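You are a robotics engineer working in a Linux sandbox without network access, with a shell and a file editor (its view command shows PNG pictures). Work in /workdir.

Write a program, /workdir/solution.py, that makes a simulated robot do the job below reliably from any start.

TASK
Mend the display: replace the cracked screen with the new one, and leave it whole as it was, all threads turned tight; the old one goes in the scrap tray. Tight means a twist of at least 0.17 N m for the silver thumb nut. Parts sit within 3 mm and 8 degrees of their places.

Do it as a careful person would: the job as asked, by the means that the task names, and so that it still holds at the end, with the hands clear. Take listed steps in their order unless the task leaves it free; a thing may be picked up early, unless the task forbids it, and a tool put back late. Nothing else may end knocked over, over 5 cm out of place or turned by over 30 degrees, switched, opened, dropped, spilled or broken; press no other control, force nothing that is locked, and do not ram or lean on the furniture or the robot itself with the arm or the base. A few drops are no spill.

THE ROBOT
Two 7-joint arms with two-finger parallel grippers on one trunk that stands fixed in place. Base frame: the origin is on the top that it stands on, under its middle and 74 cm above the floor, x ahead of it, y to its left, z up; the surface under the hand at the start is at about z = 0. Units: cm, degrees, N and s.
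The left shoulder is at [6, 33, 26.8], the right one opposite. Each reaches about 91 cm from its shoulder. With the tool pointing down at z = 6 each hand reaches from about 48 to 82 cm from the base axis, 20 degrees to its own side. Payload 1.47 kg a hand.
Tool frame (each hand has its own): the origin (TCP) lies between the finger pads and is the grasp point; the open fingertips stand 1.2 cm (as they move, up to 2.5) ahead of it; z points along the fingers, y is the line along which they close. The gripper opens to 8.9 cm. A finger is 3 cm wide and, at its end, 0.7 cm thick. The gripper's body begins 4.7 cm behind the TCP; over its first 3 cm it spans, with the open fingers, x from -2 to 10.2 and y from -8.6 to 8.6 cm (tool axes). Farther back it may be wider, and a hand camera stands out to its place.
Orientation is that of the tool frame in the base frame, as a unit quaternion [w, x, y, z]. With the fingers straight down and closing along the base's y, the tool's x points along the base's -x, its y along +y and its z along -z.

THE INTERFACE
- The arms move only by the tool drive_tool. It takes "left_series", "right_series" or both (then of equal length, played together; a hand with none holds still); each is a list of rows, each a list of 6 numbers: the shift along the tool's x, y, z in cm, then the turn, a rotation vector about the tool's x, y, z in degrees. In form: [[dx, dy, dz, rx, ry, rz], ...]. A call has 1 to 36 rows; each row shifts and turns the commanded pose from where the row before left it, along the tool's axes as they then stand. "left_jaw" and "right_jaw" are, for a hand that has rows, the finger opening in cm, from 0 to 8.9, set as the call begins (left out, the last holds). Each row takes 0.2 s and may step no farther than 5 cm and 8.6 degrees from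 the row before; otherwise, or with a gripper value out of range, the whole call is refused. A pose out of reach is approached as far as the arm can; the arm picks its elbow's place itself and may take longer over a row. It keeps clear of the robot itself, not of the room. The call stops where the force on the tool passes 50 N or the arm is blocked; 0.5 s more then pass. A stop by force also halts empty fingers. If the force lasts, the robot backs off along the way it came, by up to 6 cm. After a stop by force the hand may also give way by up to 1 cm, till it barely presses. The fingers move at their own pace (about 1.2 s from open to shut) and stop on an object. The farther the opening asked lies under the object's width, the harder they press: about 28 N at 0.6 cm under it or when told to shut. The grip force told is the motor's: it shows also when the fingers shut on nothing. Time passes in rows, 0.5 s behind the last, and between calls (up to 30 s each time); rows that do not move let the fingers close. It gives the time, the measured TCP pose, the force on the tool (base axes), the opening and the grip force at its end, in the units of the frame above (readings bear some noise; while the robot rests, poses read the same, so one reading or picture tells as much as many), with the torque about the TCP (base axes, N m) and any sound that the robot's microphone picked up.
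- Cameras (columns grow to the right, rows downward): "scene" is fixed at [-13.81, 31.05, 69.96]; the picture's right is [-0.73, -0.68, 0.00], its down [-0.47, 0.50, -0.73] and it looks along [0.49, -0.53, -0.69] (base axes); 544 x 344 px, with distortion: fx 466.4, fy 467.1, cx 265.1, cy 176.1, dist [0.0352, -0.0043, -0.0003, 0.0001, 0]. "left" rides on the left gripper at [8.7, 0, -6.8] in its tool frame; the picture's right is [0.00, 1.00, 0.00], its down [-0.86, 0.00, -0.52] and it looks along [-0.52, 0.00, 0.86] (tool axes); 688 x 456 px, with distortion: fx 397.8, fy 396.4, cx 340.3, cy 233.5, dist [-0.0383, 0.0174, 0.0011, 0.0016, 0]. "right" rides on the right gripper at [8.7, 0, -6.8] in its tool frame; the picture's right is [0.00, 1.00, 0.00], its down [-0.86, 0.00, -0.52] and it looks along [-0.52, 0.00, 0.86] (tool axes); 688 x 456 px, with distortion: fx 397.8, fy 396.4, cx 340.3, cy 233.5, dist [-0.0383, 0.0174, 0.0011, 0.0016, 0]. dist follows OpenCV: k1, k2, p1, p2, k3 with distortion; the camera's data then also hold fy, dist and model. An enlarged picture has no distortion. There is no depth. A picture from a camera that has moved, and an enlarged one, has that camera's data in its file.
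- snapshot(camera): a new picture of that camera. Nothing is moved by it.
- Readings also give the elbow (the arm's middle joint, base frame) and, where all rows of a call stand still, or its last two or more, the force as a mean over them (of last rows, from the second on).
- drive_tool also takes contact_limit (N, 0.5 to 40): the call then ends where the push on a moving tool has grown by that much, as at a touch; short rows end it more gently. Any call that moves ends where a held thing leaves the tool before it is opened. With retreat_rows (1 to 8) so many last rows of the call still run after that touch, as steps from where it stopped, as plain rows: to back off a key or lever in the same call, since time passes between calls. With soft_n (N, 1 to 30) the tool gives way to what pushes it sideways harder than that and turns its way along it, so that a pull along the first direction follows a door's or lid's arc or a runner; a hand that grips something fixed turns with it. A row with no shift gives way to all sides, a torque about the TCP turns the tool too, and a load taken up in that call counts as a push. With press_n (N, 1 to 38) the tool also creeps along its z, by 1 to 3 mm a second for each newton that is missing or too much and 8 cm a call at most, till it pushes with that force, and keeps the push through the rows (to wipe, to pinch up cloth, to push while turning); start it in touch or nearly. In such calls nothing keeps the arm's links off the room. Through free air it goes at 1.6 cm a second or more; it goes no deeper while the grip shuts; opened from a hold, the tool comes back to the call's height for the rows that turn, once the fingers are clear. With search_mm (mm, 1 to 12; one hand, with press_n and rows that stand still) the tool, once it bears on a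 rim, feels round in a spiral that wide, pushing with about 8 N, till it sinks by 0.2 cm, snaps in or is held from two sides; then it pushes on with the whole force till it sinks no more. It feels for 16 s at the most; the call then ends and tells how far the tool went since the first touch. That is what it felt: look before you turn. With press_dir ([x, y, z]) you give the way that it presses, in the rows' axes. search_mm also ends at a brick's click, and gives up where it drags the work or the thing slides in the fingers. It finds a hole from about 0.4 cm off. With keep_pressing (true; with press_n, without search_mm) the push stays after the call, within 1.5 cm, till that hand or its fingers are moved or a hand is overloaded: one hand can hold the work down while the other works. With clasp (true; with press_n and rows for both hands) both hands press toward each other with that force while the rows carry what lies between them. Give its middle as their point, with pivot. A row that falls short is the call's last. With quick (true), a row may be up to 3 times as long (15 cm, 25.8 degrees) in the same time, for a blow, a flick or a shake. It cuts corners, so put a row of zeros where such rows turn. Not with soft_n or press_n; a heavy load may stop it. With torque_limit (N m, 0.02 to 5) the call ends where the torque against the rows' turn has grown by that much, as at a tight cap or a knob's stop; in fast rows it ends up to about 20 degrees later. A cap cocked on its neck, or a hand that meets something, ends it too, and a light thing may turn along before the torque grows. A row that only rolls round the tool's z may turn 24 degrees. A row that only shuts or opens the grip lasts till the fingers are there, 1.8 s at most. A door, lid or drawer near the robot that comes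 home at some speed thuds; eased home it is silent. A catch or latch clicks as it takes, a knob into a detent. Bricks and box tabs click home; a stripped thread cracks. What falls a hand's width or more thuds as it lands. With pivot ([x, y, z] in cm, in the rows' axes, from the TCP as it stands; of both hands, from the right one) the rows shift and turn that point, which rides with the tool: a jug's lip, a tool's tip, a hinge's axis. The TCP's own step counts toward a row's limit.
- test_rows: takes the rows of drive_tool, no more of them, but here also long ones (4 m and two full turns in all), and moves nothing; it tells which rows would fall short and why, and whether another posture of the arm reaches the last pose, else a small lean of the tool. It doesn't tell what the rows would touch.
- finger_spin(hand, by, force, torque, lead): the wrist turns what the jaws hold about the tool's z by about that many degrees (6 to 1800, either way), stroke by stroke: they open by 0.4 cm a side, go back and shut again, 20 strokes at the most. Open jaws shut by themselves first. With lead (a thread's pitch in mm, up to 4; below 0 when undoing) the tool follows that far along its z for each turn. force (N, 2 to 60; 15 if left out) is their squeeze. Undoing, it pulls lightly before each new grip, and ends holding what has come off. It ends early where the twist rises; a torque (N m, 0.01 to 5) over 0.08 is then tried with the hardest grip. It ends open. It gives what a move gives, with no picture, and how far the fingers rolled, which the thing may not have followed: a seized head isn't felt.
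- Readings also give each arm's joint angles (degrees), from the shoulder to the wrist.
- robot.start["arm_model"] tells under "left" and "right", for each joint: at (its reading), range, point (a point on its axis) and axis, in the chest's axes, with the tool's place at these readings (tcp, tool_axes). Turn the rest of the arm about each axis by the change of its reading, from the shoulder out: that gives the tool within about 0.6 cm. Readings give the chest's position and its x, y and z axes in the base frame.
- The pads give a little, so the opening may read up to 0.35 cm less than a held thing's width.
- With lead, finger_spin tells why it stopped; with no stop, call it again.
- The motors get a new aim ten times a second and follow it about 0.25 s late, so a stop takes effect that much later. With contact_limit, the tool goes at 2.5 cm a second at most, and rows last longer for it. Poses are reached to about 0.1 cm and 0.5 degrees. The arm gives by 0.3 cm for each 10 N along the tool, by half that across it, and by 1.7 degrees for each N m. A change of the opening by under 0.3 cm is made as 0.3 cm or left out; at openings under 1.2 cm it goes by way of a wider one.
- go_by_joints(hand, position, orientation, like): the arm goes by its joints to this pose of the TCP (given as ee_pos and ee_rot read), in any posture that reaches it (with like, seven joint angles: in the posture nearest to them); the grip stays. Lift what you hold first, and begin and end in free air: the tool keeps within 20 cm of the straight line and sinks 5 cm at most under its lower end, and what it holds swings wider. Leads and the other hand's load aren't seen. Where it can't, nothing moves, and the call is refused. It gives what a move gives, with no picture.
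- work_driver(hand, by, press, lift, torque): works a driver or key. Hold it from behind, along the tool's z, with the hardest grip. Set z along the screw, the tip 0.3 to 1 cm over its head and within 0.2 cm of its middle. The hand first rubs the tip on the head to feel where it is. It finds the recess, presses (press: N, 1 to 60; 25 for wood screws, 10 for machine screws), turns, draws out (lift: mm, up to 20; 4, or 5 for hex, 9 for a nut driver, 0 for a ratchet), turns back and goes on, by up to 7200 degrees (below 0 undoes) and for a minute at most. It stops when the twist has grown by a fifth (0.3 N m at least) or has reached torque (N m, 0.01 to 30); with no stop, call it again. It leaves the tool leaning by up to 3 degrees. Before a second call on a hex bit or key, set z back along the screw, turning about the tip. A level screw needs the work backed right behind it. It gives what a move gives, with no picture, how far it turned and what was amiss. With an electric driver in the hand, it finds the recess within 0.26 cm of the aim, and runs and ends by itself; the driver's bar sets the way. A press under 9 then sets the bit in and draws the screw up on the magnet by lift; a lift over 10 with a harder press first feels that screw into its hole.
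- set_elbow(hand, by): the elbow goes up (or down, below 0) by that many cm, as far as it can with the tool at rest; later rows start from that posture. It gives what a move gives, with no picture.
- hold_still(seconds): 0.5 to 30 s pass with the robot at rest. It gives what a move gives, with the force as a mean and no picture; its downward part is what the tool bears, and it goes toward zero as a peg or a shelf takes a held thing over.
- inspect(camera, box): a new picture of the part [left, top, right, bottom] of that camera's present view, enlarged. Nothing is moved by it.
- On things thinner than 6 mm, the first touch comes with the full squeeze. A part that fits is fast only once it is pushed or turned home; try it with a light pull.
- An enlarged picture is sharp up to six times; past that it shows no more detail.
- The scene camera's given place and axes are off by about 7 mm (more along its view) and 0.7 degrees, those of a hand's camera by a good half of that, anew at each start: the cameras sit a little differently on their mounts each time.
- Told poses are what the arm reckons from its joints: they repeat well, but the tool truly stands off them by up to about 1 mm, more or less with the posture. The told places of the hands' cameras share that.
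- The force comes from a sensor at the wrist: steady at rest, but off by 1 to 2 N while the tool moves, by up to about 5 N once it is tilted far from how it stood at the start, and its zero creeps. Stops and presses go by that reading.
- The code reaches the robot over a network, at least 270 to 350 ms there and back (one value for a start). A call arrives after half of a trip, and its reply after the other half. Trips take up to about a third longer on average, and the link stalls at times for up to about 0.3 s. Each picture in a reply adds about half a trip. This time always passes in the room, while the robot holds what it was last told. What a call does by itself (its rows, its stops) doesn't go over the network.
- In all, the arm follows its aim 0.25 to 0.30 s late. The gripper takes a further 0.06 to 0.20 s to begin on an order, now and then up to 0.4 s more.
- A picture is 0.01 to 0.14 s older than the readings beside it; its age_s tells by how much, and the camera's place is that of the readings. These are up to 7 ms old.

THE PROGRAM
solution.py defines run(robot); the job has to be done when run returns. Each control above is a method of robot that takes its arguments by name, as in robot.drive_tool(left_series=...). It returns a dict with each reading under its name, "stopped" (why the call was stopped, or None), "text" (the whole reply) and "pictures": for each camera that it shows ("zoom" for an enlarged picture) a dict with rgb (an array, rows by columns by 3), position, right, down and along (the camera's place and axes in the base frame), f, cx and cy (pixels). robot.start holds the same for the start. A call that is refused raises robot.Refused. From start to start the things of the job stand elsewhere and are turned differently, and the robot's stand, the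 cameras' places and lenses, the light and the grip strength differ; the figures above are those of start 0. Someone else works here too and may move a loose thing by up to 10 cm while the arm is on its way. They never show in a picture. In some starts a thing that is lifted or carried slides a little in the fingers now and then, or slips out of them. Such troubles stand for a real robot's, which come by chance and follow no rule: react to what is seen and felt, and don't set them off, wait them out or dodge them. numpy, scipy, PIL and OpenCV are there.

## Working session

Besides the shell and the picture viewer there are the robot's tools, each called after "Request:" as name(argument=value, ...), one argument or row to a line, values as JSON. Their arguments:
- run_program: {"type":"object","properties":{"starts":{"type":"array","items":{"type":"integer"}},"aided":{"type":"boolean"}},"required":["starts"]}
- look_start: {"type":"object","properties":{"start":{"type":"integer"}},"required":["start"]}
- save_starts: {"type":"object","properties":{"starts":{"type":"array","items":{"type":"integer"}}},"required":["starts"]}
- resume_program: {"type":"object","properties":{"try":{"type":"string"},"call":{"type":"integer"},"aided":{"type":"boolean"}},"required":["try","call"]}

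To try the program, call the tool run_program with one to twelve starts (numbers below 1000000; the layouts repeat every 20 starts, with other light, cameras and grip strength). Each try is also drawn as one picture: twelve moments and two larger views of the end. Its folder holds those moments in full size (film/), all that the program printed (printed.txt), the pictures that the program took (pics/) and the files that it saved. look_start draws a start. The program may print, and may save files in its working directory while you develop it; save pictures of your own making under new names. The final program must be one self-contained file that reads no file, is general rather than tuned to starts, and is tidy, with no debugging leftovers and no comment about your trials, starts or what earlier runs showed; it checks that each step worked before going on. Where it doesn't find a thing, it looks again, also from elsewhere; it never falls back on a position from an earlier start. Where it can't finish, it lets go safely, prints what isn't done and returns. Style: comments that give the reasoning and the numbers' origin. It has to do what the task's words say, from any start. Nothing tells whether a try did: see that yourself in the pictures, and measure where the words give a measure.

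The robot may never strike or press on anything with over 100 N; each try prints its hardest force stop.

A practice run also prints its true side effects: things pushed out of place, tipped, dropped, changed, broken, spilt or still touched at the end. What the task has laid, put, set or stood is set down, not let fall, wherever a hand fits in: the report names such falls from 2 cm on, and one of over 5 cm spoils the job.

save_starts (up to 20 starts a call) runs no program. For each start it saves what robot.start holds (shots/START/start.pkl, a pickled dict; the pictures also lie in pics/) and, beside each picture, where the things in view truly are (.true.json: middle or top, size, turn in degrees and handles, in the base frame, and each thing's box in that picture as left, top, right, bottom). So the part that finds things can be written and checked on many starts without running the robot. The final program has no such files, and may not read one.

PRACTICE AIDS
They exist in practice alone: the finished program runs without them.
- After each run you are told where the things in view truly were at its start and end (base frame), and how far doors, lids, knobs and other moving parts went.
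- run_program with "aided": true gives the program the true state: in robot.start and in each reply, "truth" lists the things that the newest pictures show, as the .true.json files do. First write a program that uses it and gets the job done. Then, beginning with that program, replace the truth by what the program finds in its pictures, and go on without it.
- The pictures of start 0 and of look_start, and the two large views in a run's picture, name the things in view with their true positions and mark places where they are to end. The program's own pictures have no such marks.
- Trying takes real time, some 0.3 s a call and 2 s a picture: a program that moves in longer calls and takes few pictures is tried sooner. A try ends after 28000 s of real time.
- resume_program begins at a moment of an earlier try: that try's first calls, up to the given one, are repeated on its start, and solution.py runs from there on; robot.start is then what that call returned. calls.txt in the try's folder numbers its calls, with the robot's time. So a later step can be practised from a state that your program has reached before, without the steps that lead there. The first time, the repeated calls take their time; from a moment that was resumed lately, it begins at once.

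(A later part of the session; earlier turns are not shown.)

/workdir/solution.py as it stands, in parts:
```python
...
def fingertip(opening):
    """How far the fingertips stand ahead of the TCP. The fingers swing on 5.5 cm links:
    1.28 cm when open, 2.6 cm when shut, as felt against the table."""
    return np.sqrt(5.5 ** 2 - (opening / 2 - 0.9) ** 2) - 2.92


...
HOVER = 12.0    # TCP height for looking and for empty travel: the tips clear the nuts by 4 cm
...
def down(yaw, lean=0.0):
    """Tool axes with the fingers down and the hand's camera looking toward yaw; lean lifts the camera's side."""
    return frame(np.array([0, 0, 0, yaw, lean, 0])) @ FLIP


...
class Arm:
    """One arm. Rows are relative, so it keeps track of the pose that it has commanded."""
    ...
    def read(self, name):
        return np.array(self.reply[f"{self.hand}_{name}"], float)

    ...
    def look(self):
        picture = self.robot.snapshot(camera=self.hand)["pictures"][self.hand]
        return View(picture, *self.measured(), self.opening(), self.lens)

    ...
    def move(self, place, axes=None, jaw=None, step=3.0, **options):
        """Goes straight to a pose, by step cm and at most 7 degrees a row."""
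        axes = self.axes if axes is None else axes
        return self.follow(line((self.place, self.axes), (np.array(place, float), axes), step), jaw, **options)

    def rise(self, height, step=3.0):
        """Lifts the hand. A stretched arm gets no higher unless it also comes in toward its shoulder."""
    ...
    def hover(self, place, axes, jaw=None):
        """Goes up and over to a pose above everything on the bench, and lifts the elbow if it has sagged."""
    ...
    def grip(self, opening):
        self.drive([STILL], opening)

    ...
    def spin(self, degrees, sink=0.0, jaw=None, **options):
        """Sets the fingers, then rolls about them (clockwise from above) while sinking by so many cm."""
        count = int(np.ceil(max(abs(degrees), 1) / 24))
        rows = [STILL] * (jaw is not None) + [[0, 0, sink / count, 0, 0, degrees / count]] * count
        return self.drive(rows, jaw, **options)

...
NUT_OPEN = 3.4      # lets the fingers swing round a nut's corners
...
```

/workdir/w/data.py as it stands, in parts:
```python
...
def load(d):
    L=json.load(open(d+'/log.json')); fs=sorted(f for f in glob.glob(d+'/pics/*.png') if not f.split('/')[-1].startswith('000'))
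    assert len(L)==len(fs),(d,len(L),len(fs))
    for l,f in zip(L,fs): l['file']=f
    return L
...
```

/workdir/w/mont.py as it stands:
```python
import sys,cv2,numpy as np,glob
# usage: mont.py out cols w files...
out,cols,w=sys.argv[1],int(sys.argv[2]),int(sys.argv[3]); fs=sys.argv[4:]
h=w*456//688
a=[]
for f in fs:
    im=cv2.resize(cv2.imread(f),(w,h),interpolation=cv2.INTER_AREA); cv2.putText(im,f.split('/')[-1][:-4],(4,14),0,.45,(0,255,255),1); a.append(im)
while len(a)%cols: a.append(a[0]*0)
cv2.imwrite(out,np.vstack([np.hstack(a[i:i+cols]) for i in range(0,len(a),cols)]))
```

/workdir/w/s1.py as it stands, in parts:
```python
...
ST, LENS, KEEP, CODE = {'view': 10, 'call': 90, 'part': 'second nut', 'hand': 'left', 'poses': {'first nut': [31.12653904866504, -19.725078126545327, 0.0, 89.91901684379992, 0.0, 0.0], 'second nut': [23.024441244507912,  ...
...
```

Request:
run_program(
  starts=[201,203,204,206,207,209,210,211,222,225,228,235],
)

```text
start 201: the program ran to its end; ended at 722 s after 333 calls; force stops 0; side effects: none; picture: runs/078_start201/film.png
truly, at the start (base frame, cm): new screen middle [20.5, 5.5, 1.6], turned -87.0 degrees; clear cover window middle [23.0, -14.0, 3.2], turned -90.0 degrees; black front bezel middle [23.0, -14.0, 3.8], turned -90.0 degrees; silver thumb nut middle [23.0, -8.4, 4.9], turned -90.0 degrees; silver thumb nut middle [23.0, -19.6, 4.9], turned -90.0 degrees; cracked screen middle [23.0, -14.0, 2.6], turned -90.0 degrees; scrap tray top [26.5, -34.0, 0.4], turned -90.0 degrees; display leaflet middle [50.3, -22.9, 13.3], turned -97.0 degrees; panel back case middle [23.0, -14.0, 2.9], turned -90.0 degrees; scrap tray middle [26.5, -34.0, 1.1], turned -90.0 degrees; black stop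 cap middle [36.5, 22.5, 0.9], turned -90.0 degrees; yellow die spring middle [30.5, 22.5, 1.9], turned -90.0 degrees; pilot punch middle [23.9, 20.6, 1.8], turned -90.0 degrees
truly, at the end (base frame, cm): new screen middle [23.0, -13.9, 2.6], turned -90.0 degrees; clear cover window middle [23.1, -14.0, 3.2], turned -90.0 degrees; black front bezel middle [23.1, -14.0, 3.8], turned -90.0 degrees; silver thumb nut middle [23.1, -8.4, 4.9], turned -12.0 degrees; silver thumb nut middle [23.0, -19.6, 4.9], turned -12.0 degrees; cracked screen middle [26.6, -34.0, 0.8], turned 0.0 degrees; scrap tray top [26.5, -34.0, 0.4], turned -90.0 degrees; display leaflet middle [50.3, -22.9, 13.3], turned -97.0 degrees; panel back case middle [23.0, -14.0, 2.9], turned -90.0 degrees; scrap tray middle [26.5, -34.0, 1.1], turned -90.0 degrees
first nut: tight at 0.27 N m
second nut: tight at 0.36 N m
The display is mended.

start 203: the program ran to its end; ended at 848 s after 395 calls; force stops 0; side effects: none; picture: runs/078_start203/film.png
truly, at the start (base frame, cm): new screen middle [20.5, 5.5, 1.6], turned -87.0 degrees; clear cover window middle [23.0, -14.0, 3.2], turned -90.0 degrees; black front bezel middle [23.0, -14.0, 3.8], turned -90.0 degrees; silver thumb nut middle [23.0, -8.4, 4.9], turned -90.0 degrees; silver thumb nut middle [23.0, -19.6, 4.9], turned -90.0 degrees; cracked screen middle [23.0, -14.0, 2.6], turned -90.0 degrees; scrap tray top [26.5, -34.0, 0.4], turned -90.0 degrees; display leaflet middle [54.0, -22.9, 13.3], turned -98.0 degrees; panel back case middle [23.0, -14.0, 2.9], turned -90.0 degrees; scrap tray middle [26.5, -34.0, 1.1], turned -90.0 degrees; black stop cap middle [36.5, 22.5, 0.9], turned -90.0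 degrees; yellow die spring middle [30.5, 22.5, 1.9], turned -90.0 degrees; pilot punch middle [23.9, 20.6, 1.8], turned -90.0 degrees; black stop cap middle [36.5, 29.0, 0.9], turned -90.0 degrees; square punch middle [23.9, 24.6, 1.8], turned -90.0 degrees
truly, at the end (base frame, cm): new screen middle [23.1, -14.0, 2.6], turned -90.0 degrees; clear cover window middle [23.1, -13.9, 3.2], turned -90.0 degrees; black front bezel middle [23.0, -13.9, 3.8], turned -90.0 degrees; silver thumb nut middle [23.1, -8.4, 4.9], turned -9.0 degrees; silver thumb nut middle [23.0, -19.6, 4.9], turned -7.0 degrees; cracked screen middle [26.7, -33.9, 0.8], turned 0.0 degrees; scrap tray top [26.5, -34.0, 0.4], turned -90.0 degrees; display leaflet middle [54.0, -22.9, 13.3], turned -98.0 degrees; panel back case middle [23.0, -14.0, 2.9], turned -90.0 degrees; scrap tray middle [26.5, -34.0, 1.1], turned -90.0 degrees
window: it slipped out of the fingers; trying again
first nut: tight at 0.27 N m
second nut: tight at 0.29 N m
The display is mended.

start 204: the program ran to its end; ended at 712 s after 335 calls; force stops 0; side effects: none; picture: runs/078_start204/film.png
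truly, at the start (base frame, cm): new screen middle [20.5, 5.5, 1.6], turned -87.0 degrees; clear cover window middle [23.0, -14.0, 3.2], turned -90.0 degrees; black front bezel middle [23.0, -14.0, 3.8], turned -90.0 degrees; silver thumb nut middle [23.0, -8.4, 4.9], turned -90.0 degrees; silver thumb nut middle [23.0, -19.6, 4.9], turned -90.0 degrees; cracked screen middle [23.0, -14.0, 2.6], turned -90.0 degrees; scrap tray top [26.5, -34.0, 0.4], turned -90.0 degrees; scrap tray middle [26.5, -34.0, 1.1], turned -90.0 degrees; display leaflet middle [55.3, -21.0, 13.3], turned -96.0 degrees; panel back case middle [23.0, -14.0, 2.9], turned -90.0 degrees; black stop cap middle [36.5, 22.5, 0.9], turned -90.0 degrees; yellow die spring middle [30.5, 22.5, 1.9], turned -90.0 degrees; pilot punch middle [23.9, 20.6, 1.8], turned -90.0 degrees
truly, at the end (base frame, cm): new screen middle [23.0, -13.9, 2.6], turned -90.0 degrees; clear cover window middle [23.0, -14.0, 3.2], turned -90.0 degrees; black front bezel middle [23.1, -14.0, 3.8], turned -91.0 degrees; silver thumb nut middle [23.1, -8.4, 4.9], turned -7.0 degrees; silver thumb nut middle [23.0, -19.6, 4.9], turned -9.0 degrees; cracked screen middle [26.9, -33.8, 0.8], turned 0.0 degrees; scrap tray top [26.5, -34.0, 0.4], turned -90.0 degrees; display leaflet middle [55.3, -21.0, 13.3], turned -96.0 degrees; panel back case middle [23.0, -14.0, 2.9], turned -91.0 degrees; scrap tray middle [26.5, -34.0, 1.1], turned -90.0 degrees
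first nut: tight at 0.28 N m
second nut: tight at 0.27 N m
The display is mended.

start 206: the program ran to its end; ended at 702 s after 334 calls; force stops 0; side effects: none; picture: runs/078_start206/film.png
truly, at the start (base frame, cm): new screen middle [20.5, 5.5, 1.6], turned -87.0 degrees; clear cover window middle [23.0, -14.0, 3.2], turned -90.0 degrees; black front bezel middle [23.0, -14.0, 3.8], turned -90.0 degrees; silver thumb nut middle [23.0, -8.4, 4.9], turned -90.0 degrees; silver thumb nut middle [23.0, -19.6, 4.9], turned -90.0 degrees; cracked screen middle [23.0, -14.0, 2.6], turned -90.0 degrees; scrap tray top [26.5, -34.0, 0.4], turned -90.0 degrees; display leaflet middle [50.9, -8.3, 13.3], turned -96.0 degrees; scrap tray middle [26.5, -34.0, 1.1], turned -90.0 degrees; black stop cap middle [36.5, 22.5, 0.9], turned -90.0 degrees; panel back case middle [23.0, -14.0, 2.9], turned -90.0 degrees; yellow die spring middle [30.5, 22.5, 1.9], turned -90.0 degrees; pilot punch middle [23.9, 20.6, 1.8], turned -90.0 degrees; black stop cap middle [36.5, 29.0, 0.9], turned -90.0 degrees
truly, at the end (base frame, cm): new screen middle [23.0, -14.1, 2.6], turned -91.0 degrees; clear cover window middle [23.1, -14.1, 3.2], turned -91.0 degrees; black front bezel middle [23.1, -14.1, 3.8], turned -91.0 degrees; silver thumb nut middle [23.1, -8.4, 4.9], turned -9.0 degrees; silver thumb nut middle [23.0, -19.6, 4.9], turned -6.0 degrees; cracked screen middle [26.5, -34.0, 0.8], turned 0.0 degrees; scrap tray top [26.5, -34.0, 0.4], turned -90.0 degrees; display leaflet middle [50.9, -8.3, 13.3], turned -96.0 degrees; panel back case middle [23.0, -14.0, 2.9], turned -91.0 degrees; scrap tray middle [26.5, -34.0, 1.1], turned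 -90.0 degrees
first nut: tight at 0.28 N m
second nut: tight at 0.28 N m
The display is mended.

start 207: the program ran to its end; ended at 699 s after 337 calls; force stops 0; side effects: none; picture: runs/078_start207/film.png
truly, at the start (base frame, cm): new screen middle [20.5, 5.5, 1.6], turned -87.0 degrees; clear cover window middle [23.0, -14.0, 3.2], turned -90.0 degrees; black front bezel middle [23.0, -14.0, 3.8], turned -90.0 degrees; silver thumb nut middle [23.0, -8.4, 4.9], turned -90.0 degrees; silver thumb nut middle [23.0, -19.6, 4.9], turned -90.0 degrees; cracked screen middle [23.0, -14.0, 2.6], turned -90.0 degrees; scrap tray top [26.5, -34.0, 0.4], turned -90.0 degrees; display leaflet middle [53.8, -12.3, 13.3], turned -81.0 degrees; scrap tray middle [26.5, -34.0, 1.1], turned -90.0 degrees; panel back case middle [23.0, -14.0, 2.9], turned -90.0 degrees; black stop cap middle [36.5, 22.5, 0.9], turned -90.0 degrees; yellow die spring middle [30.5, 22.5, 1.9], turned -90.0 degrees
truly, at the end (base frame, cm): new screen middle [23.0, -14.0, 2.6], turned -91.0 degrees; clear cover window middle [23.1, -14.0, 3.2], turned -91.0 degrees; black front bezel middle [23.1, -14.0, 3.8], turned -91.0 degrees; silver thumb nut middle [23.1, -8.4, 4.9], turned -10.0 degrees; silver thumb nut middle [23.0, -19.6, 4.9], turned -12.0 degrees; cracked screen middle [26.5, -34.0, 0.8], turned 0.0 degrees; scrap tray top [26.5, -34.0, 0.4], turned -90.0 degrees; display leaflet middle [53.8, -12.3, 13.3], turned -81.0 degrees; panel back case middle [23.0, -14.0, 2.9], turned -90.0 degrees; scrap tray middle [26.5, -34.0, 1.1], turned -90.0 degrees
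first nut: tight at 0.30 N m
second nut: tight at 0.31 N m
The display is mended.

start 209: the program ran to its end; ended at 672 s after 333 calls; force stops 0; side effects: none; picture: runs/078_start209/film.png
truly, at the start (base frame, cm): new screen middle [20.5, 5.5, 1.6], turned -87.0 degrees; clear cover window middle [23.0, -14.0, 3.2], turned -90.0 degrees; black front bezel middle [23.0, -14.0, 3.8], turned -90.0 degrees; silver thumb nut middle [23.0, -8.4, 4.9], turned -90.0 degrees; silver thumb nut middle [23.0, -19.6, 4.9], turned -90.0 degrees; cracked screen middle [23.0, -14.0, 2.6], turned -90.0 degrees; scrap tray top [26.5, -34.0, 0.4], turned -90.0 degrees; display leaflet middle [49.5, -25.3, 13.3], turned -94.0 degrees; panel back case middle [23.0, -14.0, 2.9], turned -90.0 degrees; scrap tray middle [26.5, -34.0, 1.1], turned -90.0 degrees; pilot punch middle [23.9, 20.6, 1.8], turned -90.0 degrees
truly, at the end (base frame, cm): new screen middle [23.1, -14.0, 2.6], turned -90.0 degrees; clear cover window middle [23.1, -14.0, 3.2], turned -90.0 degrees; black front bezel middle [23.1, -14.0, 3.8], turned -90.0 degrees; silver thumb nut middle [23.1, -8.4, 4.9], turned -9.0 degrees; silver thumb nut middle [23.0, -19.6, 4.9], turned -12.0 degrees; cracked screen middle [26.7, -34.0, 0.8], turned 0.0 degrees; scrap tray top [26.5, -34.0, 0.4], turned -90.0 degrees; display leaflet middle [49.5, -25.3, 13.3], turned -94.0 degrees; panel back case middle [23.0, -14.0, 2.9], turned -90.0 degrees; scrap tray middle [26.5, -34.0, 1.1], turned -90.0 degrees
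first nut: tight at 0.30 N m
second nut: tight at 0.27 N m
The display is mended.

start 210: the program ran to its end; ended at 796 s after 374 calls; force stops 0; side effects: none; picture: runs/078_start210/film.png
truly, at the start (base frame, cm): new screen middle [20.5, 0.5, 1.6], turned -87.0 degrees; clear cover window middle [23.0, -19.0, 3.2], turned -90.0 degrees; black front bezel middle [23.0, -19.0, 3.8], turned -90.0 degrees; silver thumb nut middle [23.0, -13.4, 4.9], turned -90.0 degrees; silver thumb nut middle [23.0, -24.6, 4.9], turned -90.0 degrees; cracked screen middle [23.0, -19.0, 2.6], turned -90.0 degrees; scrap tray top [26.5, -39.0, 0.4], turned -90.0 degrees; scrap tray middle [26.5, -39.0, 1.1], turned -90.0 degrees; panel back case middle [23.0, -19.0, 2.9], turned -90.0 degrees; display leaflet middle [55.6, -18.2, 13.3], turned -90.0 degrees; black stop cap middle [36.5, 17.5, 0.9], turned -90.0 degrees; black stop cap middle [36.5, 24.0, 0.9], turned -90.0 degrees
truly, at the end (base frame, cm): new screen middle [22.9, -19.1, 2.6], turned -91.0 degrees; clear cover window middle [22.9, -19.1, 3.2], turned -91.0 degrees; black front bezel middle [22.9, -19.0, 3.8], turned -90.0 degrees; silver thumb nut middle [23.0, -13.4, 4.9], turned -9.0 degrees; silver thumb nut middle [23.0, -24.6, 4.9], turned -9.0 degrees; cracked screen middle [26.4, -39.0, 0.8], turned 0.0 degrees; scrap tray top [26.5, -39.0, 0.4], turned -90.0 degrees; display leaflet middle [55.6, -18.2, 13.3], turned -90.0 degrees; panel back case middle [23.0, -19.0, 2.9], turned -90.0 degrees; scrap tray middle [26.5, -39.0, 1.1], turned -90.0 degrees; yellow die spring middle [30.5, 17.5, 1.9], turned -90.0 degrees; black stop cap middle [36.5, 17.5, 0.9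], turned -90.0 degrees; pilot punch middle [23.9, 15.6, 1.8], turned -90.0 degrees
first nut: tight at 0.27 N m
second nut: tight at 0.28 N m
The display is mended.

start 211: the program ran to its end; ended at 791 s after 384 calls; force stops 0; side effects: none; picture: runs/078_start211/film.png
truly, at the start (base frame, cm): new screen middle [25.5, 5.5, 1.6], turned -87.0 degrees; clear cover window middle [28.0, -14.0, 3.2], turned -90.0 degrees; black front bezel middle [28.0, -14.0, 3.8], turned -90.0 degrees; silver thumb nut middle [28.0, -8.4, 4.9], turned -90.0 degrees; silver thumb nut middle [28.0, -19.6, 4.9], turned -90.0 degrees; cracked screen middle [28.0, -14.0, 2.6], turned -90.0 degrees; scrap tray top [31.5, -34.0, 0.4], turned -90.0 degrees; display leaflet middle [57.4, -6.3, 13.3], turned -96.0 degrees; scrap tray middle [31.5, -34.0, 1.1], turned -90.0 degrees; panel back case middle [28.0, -14.0, 2.9], turned -90.0 degrees; black stop cap middle [41.5, 22.5, 0.9], turned -90.0 degrees; yellow die spring middle [35.5, 22.5, 1.9], turned -90.0 degrees; pilot punch middle [28.9, 20.6, 1.8], turned -90.0 degrees; square punch middle [28.9, 24.6, 1.8], turned -90.0 degrees; steel dowel middle [23.9, 22.6, 2.0], turned -90.0 degrees; window punch middle [28.9, 29.2, 1.8], turned -90.0 degrees
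truly, at the end (base frame, cm): new screen middle [28.1, -14.0, 2.6], turned -90.0 degrees; clear cover window middle [28.1, -14.0, 3.2], turned -90.0 degrees; black front bezel middle [28.0, -14.0, 3.8], turned -91.0 degrees; silver thumb nut middle [28.1, -8.4, 4.9], turned -7.0 degrees; silver thumb nut middle [28.0, -19.6, 4.9], turned -7.0 degrees; cracked screen middle [31.6, -33.0, 0.8], turned 0.0 degrees; scrap tray top [31.5, -34.0, 0.4], turned -90.0 degrees; display leaflet middle [57.4, -6.3, 13.3], turned -96.0 degrees; panel back case middle [28.0, -14.0, 2.9], turned -90.0 degrees; scrap tray middle [31.5, -34.0, 1.1], turned -90.0 degrees
cracked screen: it slipped out of the fingers; trying again
first nut: tight at 0.27 N m
second nut: tight at 0.30 N m
The display is mended.

start 222: the program ran to its end; ended at 763 s after 370 calls; force stops 0; side effects: none; picture: runs/078_start222/film.png
truly, at the start (base frame, cm): new screen middle [25.5, 0.5, 1.6], turned -87.0 degrees; clear cover window middle [28.0, -19.0, 3.2], turned -90.0 degrees; black front bezel middle [28.0, -19.0, 3.8], turned -90.0 degrees; silver thumb nut middle [28.0, -13.4, 4.9], turned -90.0 degrees; silver thumb nut middle [28.0, -24.6, 4.9], turned -90.0 degrees; cracked screen middle [28.0, -19.0, 2.6], turned -90.0 degrees; scrap tray top [31.5, -39.0, 0.4], turned -90.0 degrees; scrap tray middle [31.5, -39.0, 1.1], turned -90.0 degrees; display leaflet middle [56.4, -24.3, 13.3], turned -87.0 degrees; panel back case middle [28.0, -19.0, 2.9], turned -90.0 degrees; pilot punch middle [28.9, 15.6, 1.8], turned -90.0 degrees; yellow die spring middle [35.5, 17.5, 1.9], turned -90.0 degrees; black stop cap middle [41.5, 17.5, 0.9], turned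 -90.0 degrees; square punch middle [28.9, 19.6, 1.8], turned -90.0 degrees; yellow die spring middle [35.5, 24.0, 1.9], turned -90.0 degrees; black stop cap middle [41.5, 24.0, 0.9], turned -90.0 degrees
truly, at the end (base frame, cm): new screen middle [28.0, -19.0, 2.6], turned -90.0 degrees; clear cover window middle [28.0, -19.0, 3.2], turned -90.0 degrees; black front bezel middle [28.0, -18.9, 3.8], turned -90.0 degrees; silver thumb nut middle [28.1, -13.4, 4.9], turned -9.0 degrees; silver thumb nut middle [28.0, -24.6, 4.9], turned -4.0 degrees; cracked screen middle [31.9, -39.0, 0.8], turned 0.0 degrees; scrap tray top [31.5, -39.0, 0.4], turned -90.0 degrees; display leaflet middle [56.4, -24.3, 13.3], turned -87.0 degrees; panel back case middle [28.0, -19.0, 2.9], turned -90.0 degrees; scrap tray middle [31.5, -39.0, 1.1], turned -90.0 degrees; pilot punch middle [28.9, 15.6, 1.8], turned -90.0 degrees; yellow die spring middle [35.5, 17.5, 1.9], turned -90.0 degrees
first nut: tight at 0.28 N m
second nut: tight at 0.28 N m
The display is mended.

start 225: the program ran to its end; ended at 738 s after 365 calls; force stops 0; side effects: none; picture: runs/078_start225/film.png
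truly, at the start (base frame, cm): new screen middle [25.5, -4.5, 1.6], turned -87.0 degrees; clear cover window middle [28.0, -24.0, 3.2], turned -90.0 degrees; black front bezel middle [28.0, -24.0, 3.8], turned -90.0 degrees; silver thumb nut middle [28.0, -18.4, 4.9], turned -90.0 degrees; silver thumb nut middle [28.0, -29.6, 4.9], turned -90.0 degrees; cracked screen middle [28.0, -24.0, 2.6], turned -90.0 degrees; scrap tray top [31.5, -44.0, 0.4], turned -90.0 degrees; display leaflet middle [58.6, -11.9, 13.3], turned -81.0 degrees; scrap tray middle [31.5, -44.0, 1.1], turned -90.0 degrees; black stop cap middle [41.5, 12.5, 0.9], turned -90.0 degrees; yellow die spring middle [35.5, 12.5, 1.9], turned -90.0 degrees; panel back case middle [28.0, -24.0, 2.9], turned -90.0 degrees; pilot punch middle [28.9, 10.6, 1.8], turned -90.0 degrees; square punch middle [28.9, 14.6, 1.8], turned -90.0 degrees; black stop cap middle [41.5, 19.0, 0.9], turned -90.0 degrees; yellow die spring middle [35.5, 19.0, 1.9], turned -90.0 degrees
truly, at the end (base frame, cm): new screen middle [28.0, -23.9, 2.6], turned -90.0 degrees; clear cover window middle [28.1, -24.0, 3.2], turned -90.0 degrees; black front bezel middle [28.1, -23.9, 3.8], turned -91.0 degrees; silver thumb nut middle [28.1, -18.4, 4.9], turned -9.0 degrees; silver thumb nut middle [27.9, -29.6, 4.9], turned -4.0 degrees; cracked screen middle [31.8, -43.9, 0.8], turned 1.0 degrees; scrap tray top [31.5, -44.0, 0.4], turned -90.0 degrees; display leaflet middle [58.6, -11.9, 13.3], turned -81.0 degrees; panel back case middle [28.0, -24.0, 2.9], turned -91.0 degrees; pilot punch middle [28.9, 10.6, 1.8], turned -90.0 degrees; yellow die spring middle [35.5, 12.5, 1.9], turned -90.0 degrees; black stop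 cap middle [41.5, 12.5, 0.9], turned -90.0 degrees; square punch middle [28.9, 14.6, 1.8], turned -90.0 degrees; steel dowel middle [23.9, 12.6, 2.0], turned -90.0 degrees; scrap tray middle [31.5, -44.0, 1.1], turned -90.0 degrees
first nut: tight at 0.27 N m
second nut: tight at 0.34 N m
The display is mended.

start 228: the program ran to its end; ended at 777 s after 381 calls; force stops 0; side effects: none; picture: runs/078_start228/film.png
truly, at the start (base frame, cm): new screen middle [20.5, -4.5, 1.6], turned -87.0 degrees; clear cover window middle [23.0, -24.0, 3.2], turned -90.0 degrees; black front bezel middle [23.0, -24.0, 3.8], turned -90.0 degrees; silver thumb nut middle [23.0, -18.4, 4.9], turned -90.0 degrees; silver thumb nut middle [23.0, -29.6, 4.9], turned -90.0 degrees; cracked screen middle [23.0, -24.0, 2.6], turned -90.0 degrees; scrap tray top [26.5, -44.0, 0.4], turned -90.0 degrees; display leaflet middle [48.5, -12.4, 13.3], turned -93.0 degrees; black stop cap middle [36.5, 12.5, 0.9], turned -90.0 degrees; yellow die spring middle [30.5, 12.5, 1.9], turned -90.0 degrees; scrap tray middle [26.5, -44.0, 1.1], turned -90.0 degrees; pilot punch middle [23.9, 10.6, 1.8], turned -90.0 degrees; black stop cap middle [36.5, 19.0, 0.9], turned -90.0 degrees; panel back case middle [23.0, -24.0, 2.9], turned -90.0 degrees
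truly, at the end (base frame, cm): new screen middle [23.0, -24.0, 2.6], turned -91.0 degrees; clear cover window middle [23.0, -24.0, 3.2], turned -90.0 degrees; black front bezel middle [23.0, -24.0, 3.8], turned -91.0 degrees; silver thumb nut middle [23.1, -18.4, 4.9], turned -9.0 degrees; silver thumb nut middle [23.0, -29.6, 4.9], turned -145.0 degrees; cracked screen middle [26.6, -43.7, 0.8], turned 0.0 degrees; scrap tray top [26.5, -44.0, 0.4], turned -90.0 degrees; display leaflet middle [48.5, -12.4, 13.3], turned -93.0 degrees; panel back case middle [23.0, -24.0, 2.9], turned -91.0 degrees; yellow die spring middle [30.5, 12.5, 1.9], turned -90.0 degrees; black stop cap middle [36.5, 12.5, 0.9], turned -90.0 degrees; pilot punch middle [23.9, 10.6, 1.8], turned -90.0 degrees; square punch middle [23.9, 14.6, 1.8], turned -90.0 degrees
first nut: tight at 0.28 N m
second nut: tight at 0.32 N m
The display is mended.

start 235: the program ran to its end; ended at 785 s after 376 calls; force stops 0; side effects: none; picture: runs/078_start235/film.png
truly, at the start (base frame, cm): new screen middle [25.5, 0.5, 1.6], turned -87.0 degrees; clear cover window middle [28.0, -19.0, 3.2], turned -90.0 degrees; black front bezel middle [28.0, -19.0, 3.8], turned -90.0 degrees; silver thumb nut middle [28.0, -13.4, 4.9], turned -90.0 degrees; silver thumb nut middle [28.0, -24.6, 4.9], turned -90.0 degrees; cracked screen middle [28.0, -19.0, 2.6], turned -90.0 degrees; scrap tray top [31.5, -39.0, 0.4], turned -90.0 degrees; display leaflet middle [54.3, -7.0, 13.3], turned -92.0 degrees; scrap tray middle [31.5, -39.0, 1.1], turned -90.0 degrees; panel back case middle [28.0, -19.0, 2.9], turned -90.0 degrees; black stop cap middle [41.5, 17.5, 0.9],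 turned -90.0 degrees
truly, at the end (base frame, cm): new screen middle [28.1, -18.9, 2.6], turned -91.0 degrees; clear cover window middle [28.1, -19.0, 3.2], turned -90.0 degrees; black front bezel middle [28.1, -18.9, 3.8], turned -90.0 degrees; silver thumb nut middle [28.1, -13.4, 4.9], turned -7.0 degrees; silver thumb nut middle [28.0, -24.6, 4.9], turned -9.0 degrees; cracked screen middle [31.9, -38.8, 0.8], turned 0.0 degrees; scrap tray top [31.5, -39.0, 0.4], turned -90.0 degrees; display leaflet middle [54.3, -7.0, 13.3], turned -92.0 degrees; panel back case middle [28.0, -19.0, 2.9], turned -90.0 degrees; scrap tray middle [31.5, -39.0, 1.1], turned -90.0 degrees; pilot punch middle [28.9, 15.6, 1.8], turned -90.0 degrees; yellow die spring middle [35.5, 17.5, 1.9], turned -90.0 degrees; black stop cap middle [41.5, 17.5, 0.9], turned -90.0 degrees
first nut: tight at 0.30 N m
second nut: tight at 0.27 N m
The display is mended.
```

```bash
cd /workdir/runs; python - <<'EOF'
import glob, os, subprocess
fs=[]
for d in sorted(glob.glob('078_start*')):
    f=sorted(glob.glob(d+'/pics/*_left.png'), key=lambda f:int(os.path.basename(f).split('_')[0]))[-1]; fs.append(os.path.abspath(f))
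subprocess.run(['python','/workdir/w/mont.py','/tmp/m.png','4','450',*fs])
EOF
tail -1 078_start228/calls.txt
cd /workdir; cat > /tmp/tail.py <<'EOF'

import pickle
def run(robot):
    keep = pickle.load(open('/workdir/shots/8/start.pkl', 'rb')) if False else KEEP
    robot.start = {**keep, **robot.hold_still(seconds=0.5)}
    arm = Arm(robot, 'left', 0)
    arm.hover([28, -20, 16], down(90), NUT_OPEN)
    for x, y in ((23.0, -29.6), (23.1, -18.4)):
        arm.hover([x, y, HOVER], down(135), NUT_OPEN)
        arm.move([x, y, 4.2 + 0.35 + fingertip(2.32)], down(135))
        idle = arm.read('wrist_torque')[2]
        arm.grip(0); seen = []
        for _ in range(26):
            arm.spin(2); seen.append(round(arm.read('wrist_torque')[2] - idle, 2))
            if seen[-1] >= 0.2: break
        print(seen)
        arm.grip(NUT_OPEN); arm.rise(HOVER)
    arm.hover([38, -14, 33], down(180), 8.9); arm.look()
EOF
python - <<'EOF'
import pickle, numpy as np
s = pickle.load(open('/workdir/shots/8/start.pkl','rb'))
def plain(x): return {k: plain(v) for k, v in x.items()} if isinstance(x, dict) else np.asarray(x).tolist()
keep = {k: plain(s[k]) for k in ('arm_model','chest axes','chest position')}
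open('/workdir/solution.py','w').write(open('/workdir/w/sol_078.py').read() + f'\nKEEP = {keep!r}\n' + open('/tmp/tail.py').read())
EOF
```

```text
381 776.8 s snapshot
```

View /tmp/m.png

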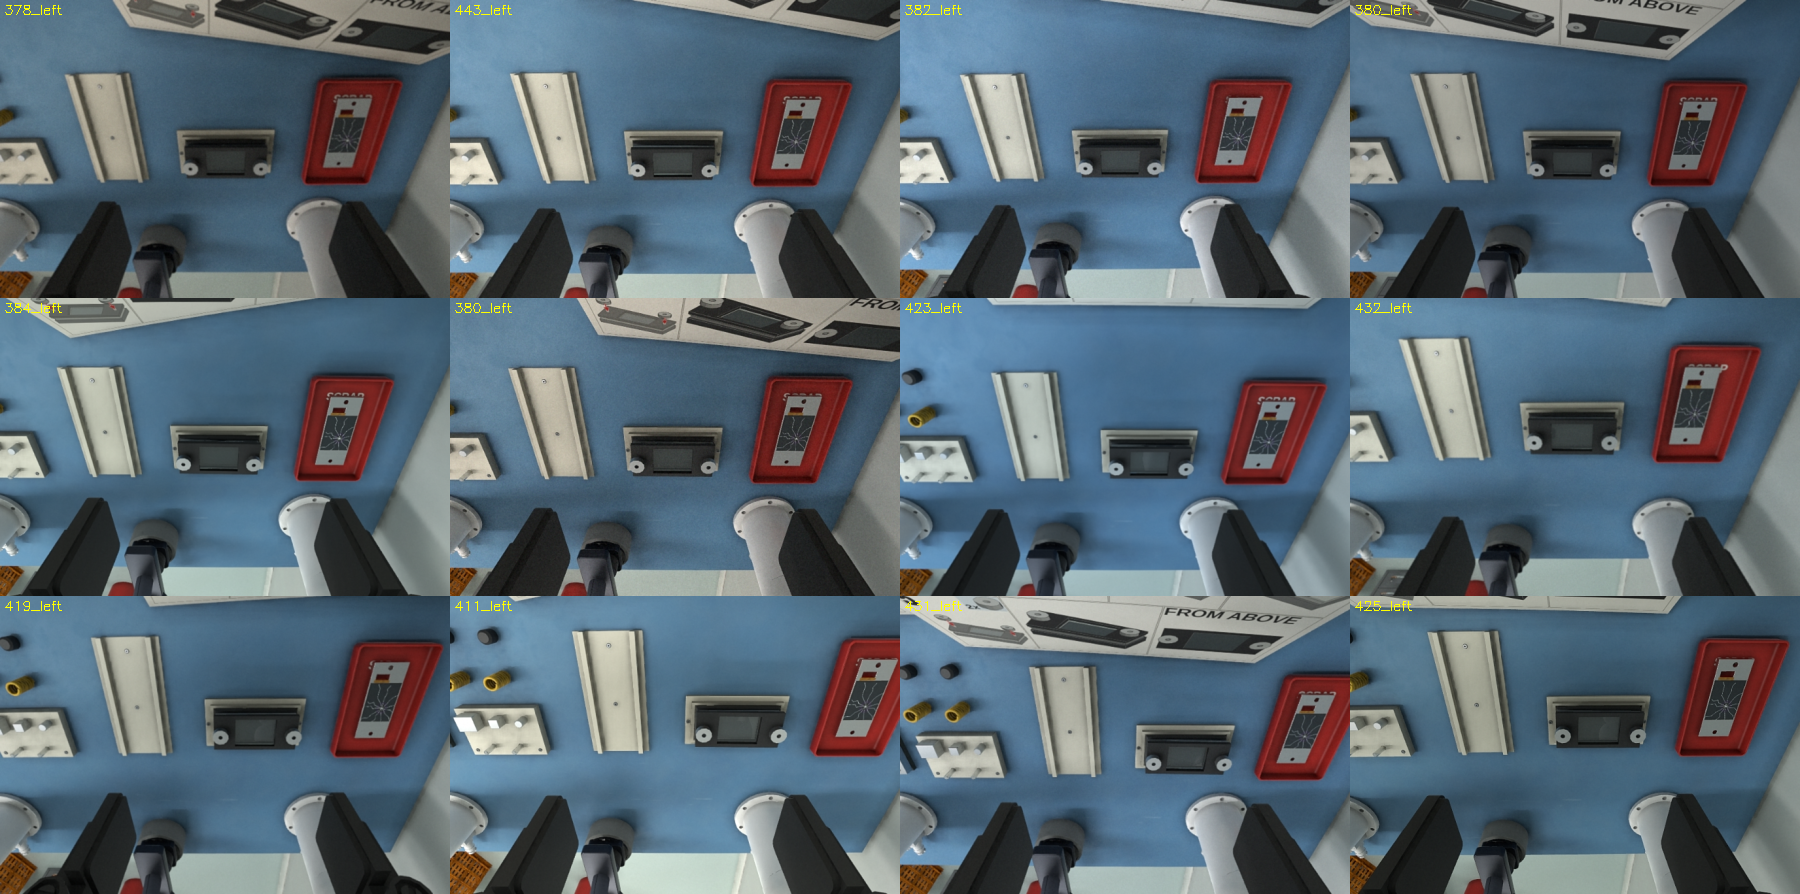

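Request:
resume_program(
  try="078_start228",
  call=381,
)

```text
start 228: the program ran to its end; ended at 807 s after 22 calls; force stops 0; side effects: none; picture: runs/079_start228/film.png
truly, at the start (base frame, cm): new screen middle [20.5, -4.5, 1.6], turned -87.0 degrees; clear cover window middle [23.0, -24.0, 3.2], turned -90.0 degrees; black front bezel middle [23.0, -24.0, 3.8], turned -90.0 degrees; silver thumb nut middle [23.0, -18.4, 4.9], turned -90.0 degrees; silver thumb nut middle [23.0, -29.6, 4.9], turned -90.0 degrees; cracked screen middle [23.0, -24.0, 2.6], turned -90.0 degrees; scrap tray top [26.5, -44.0, 0.4], turned -90.0 degrees; display leaflet middle [48.5, -12.4, 13.3], turned -93.0 degrees; black stop cap middle [36.5, 12.5, 0.9], turned -90.0 degrees; yellow die spring middle [30.5, 12.5, 1.9], turned -90.0 degrees; scrap tray middle [26.5, -44.0, 1.1], turned -90.0 degrees; pilot punch middle [23.9, 10.6, 1.8], turned -90.0 degrees; black stop cap middle [36.5, 19.0, 0.9], turned -90.0 degrees; panel back case middle [23.0, -24.0, 2.9], turned -90.0 degrees
truly, at the end (base frame, cm): new screen middle [23.0, -24.0, 2.6], turned -91.0 degrees; clear cover window middle [23.0, -24.0, 3.2], turned -90.0 degrees; black front bezel middle [23.0, -24.0, 3.8], turned -91.0 degrees; silver thumb nut middle [23.1, -18.4, 4.9], turned -10.0 degrees; silver thumb nut middle [23.0, -29.6, 4.9], turned -145.0 degrees; cracked screen middle [26.6, -43.7, 0.8], turned 0.0 degrees; scrap tray top [26.5, -44.0, 0.4], turned -90.0 degrees; display leaflet middle [48.5, -12.4, 13.3], turned -93.0 degrees; panel back case middle [23.0, -24.0, 2.9], turned -91.0 degrees; yellow die spring middle [30.5, 12.5, 1.9], turned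 -90.0 degrees; black stop cap middle [36.5, 12.5, 0.9], turned -90.0 degrees; pilot punch middle [23.9, 10.6, 1.8], turned -90.0 degrees; square punch middle [23.9, 14.6, 1.8], turned -90.0 degrees
[np.float64(0.28)]
[np.float64(0.25)]
```

```bash
cd /workdir; cp w/sol_078.py solution.py; cmp solution.py runs/078_start201/solution.py && echo same; python - <<'EOF'
import ast, re, collections
src = open('/workdir/solution.py').read(); tree = ast.parse(src)
words = collections.Counter(re.findall(r'[A-Za-z_]\w*', src))
names = [n.name for n in ast.walk(tree) if isinstance(n, (ast.FunctionDef, ast.ClassDef))]
names += [t.id for n in ast.walk(tree) if isinstance(n, ast.Assign) for x in n.targets for t in ast.walk(x) if isinstance(t, ast.Name)]
print('used once only:', sorted({n for n in names if words[n] < 2}))
EOF
```

```text
same
used once only: []
```

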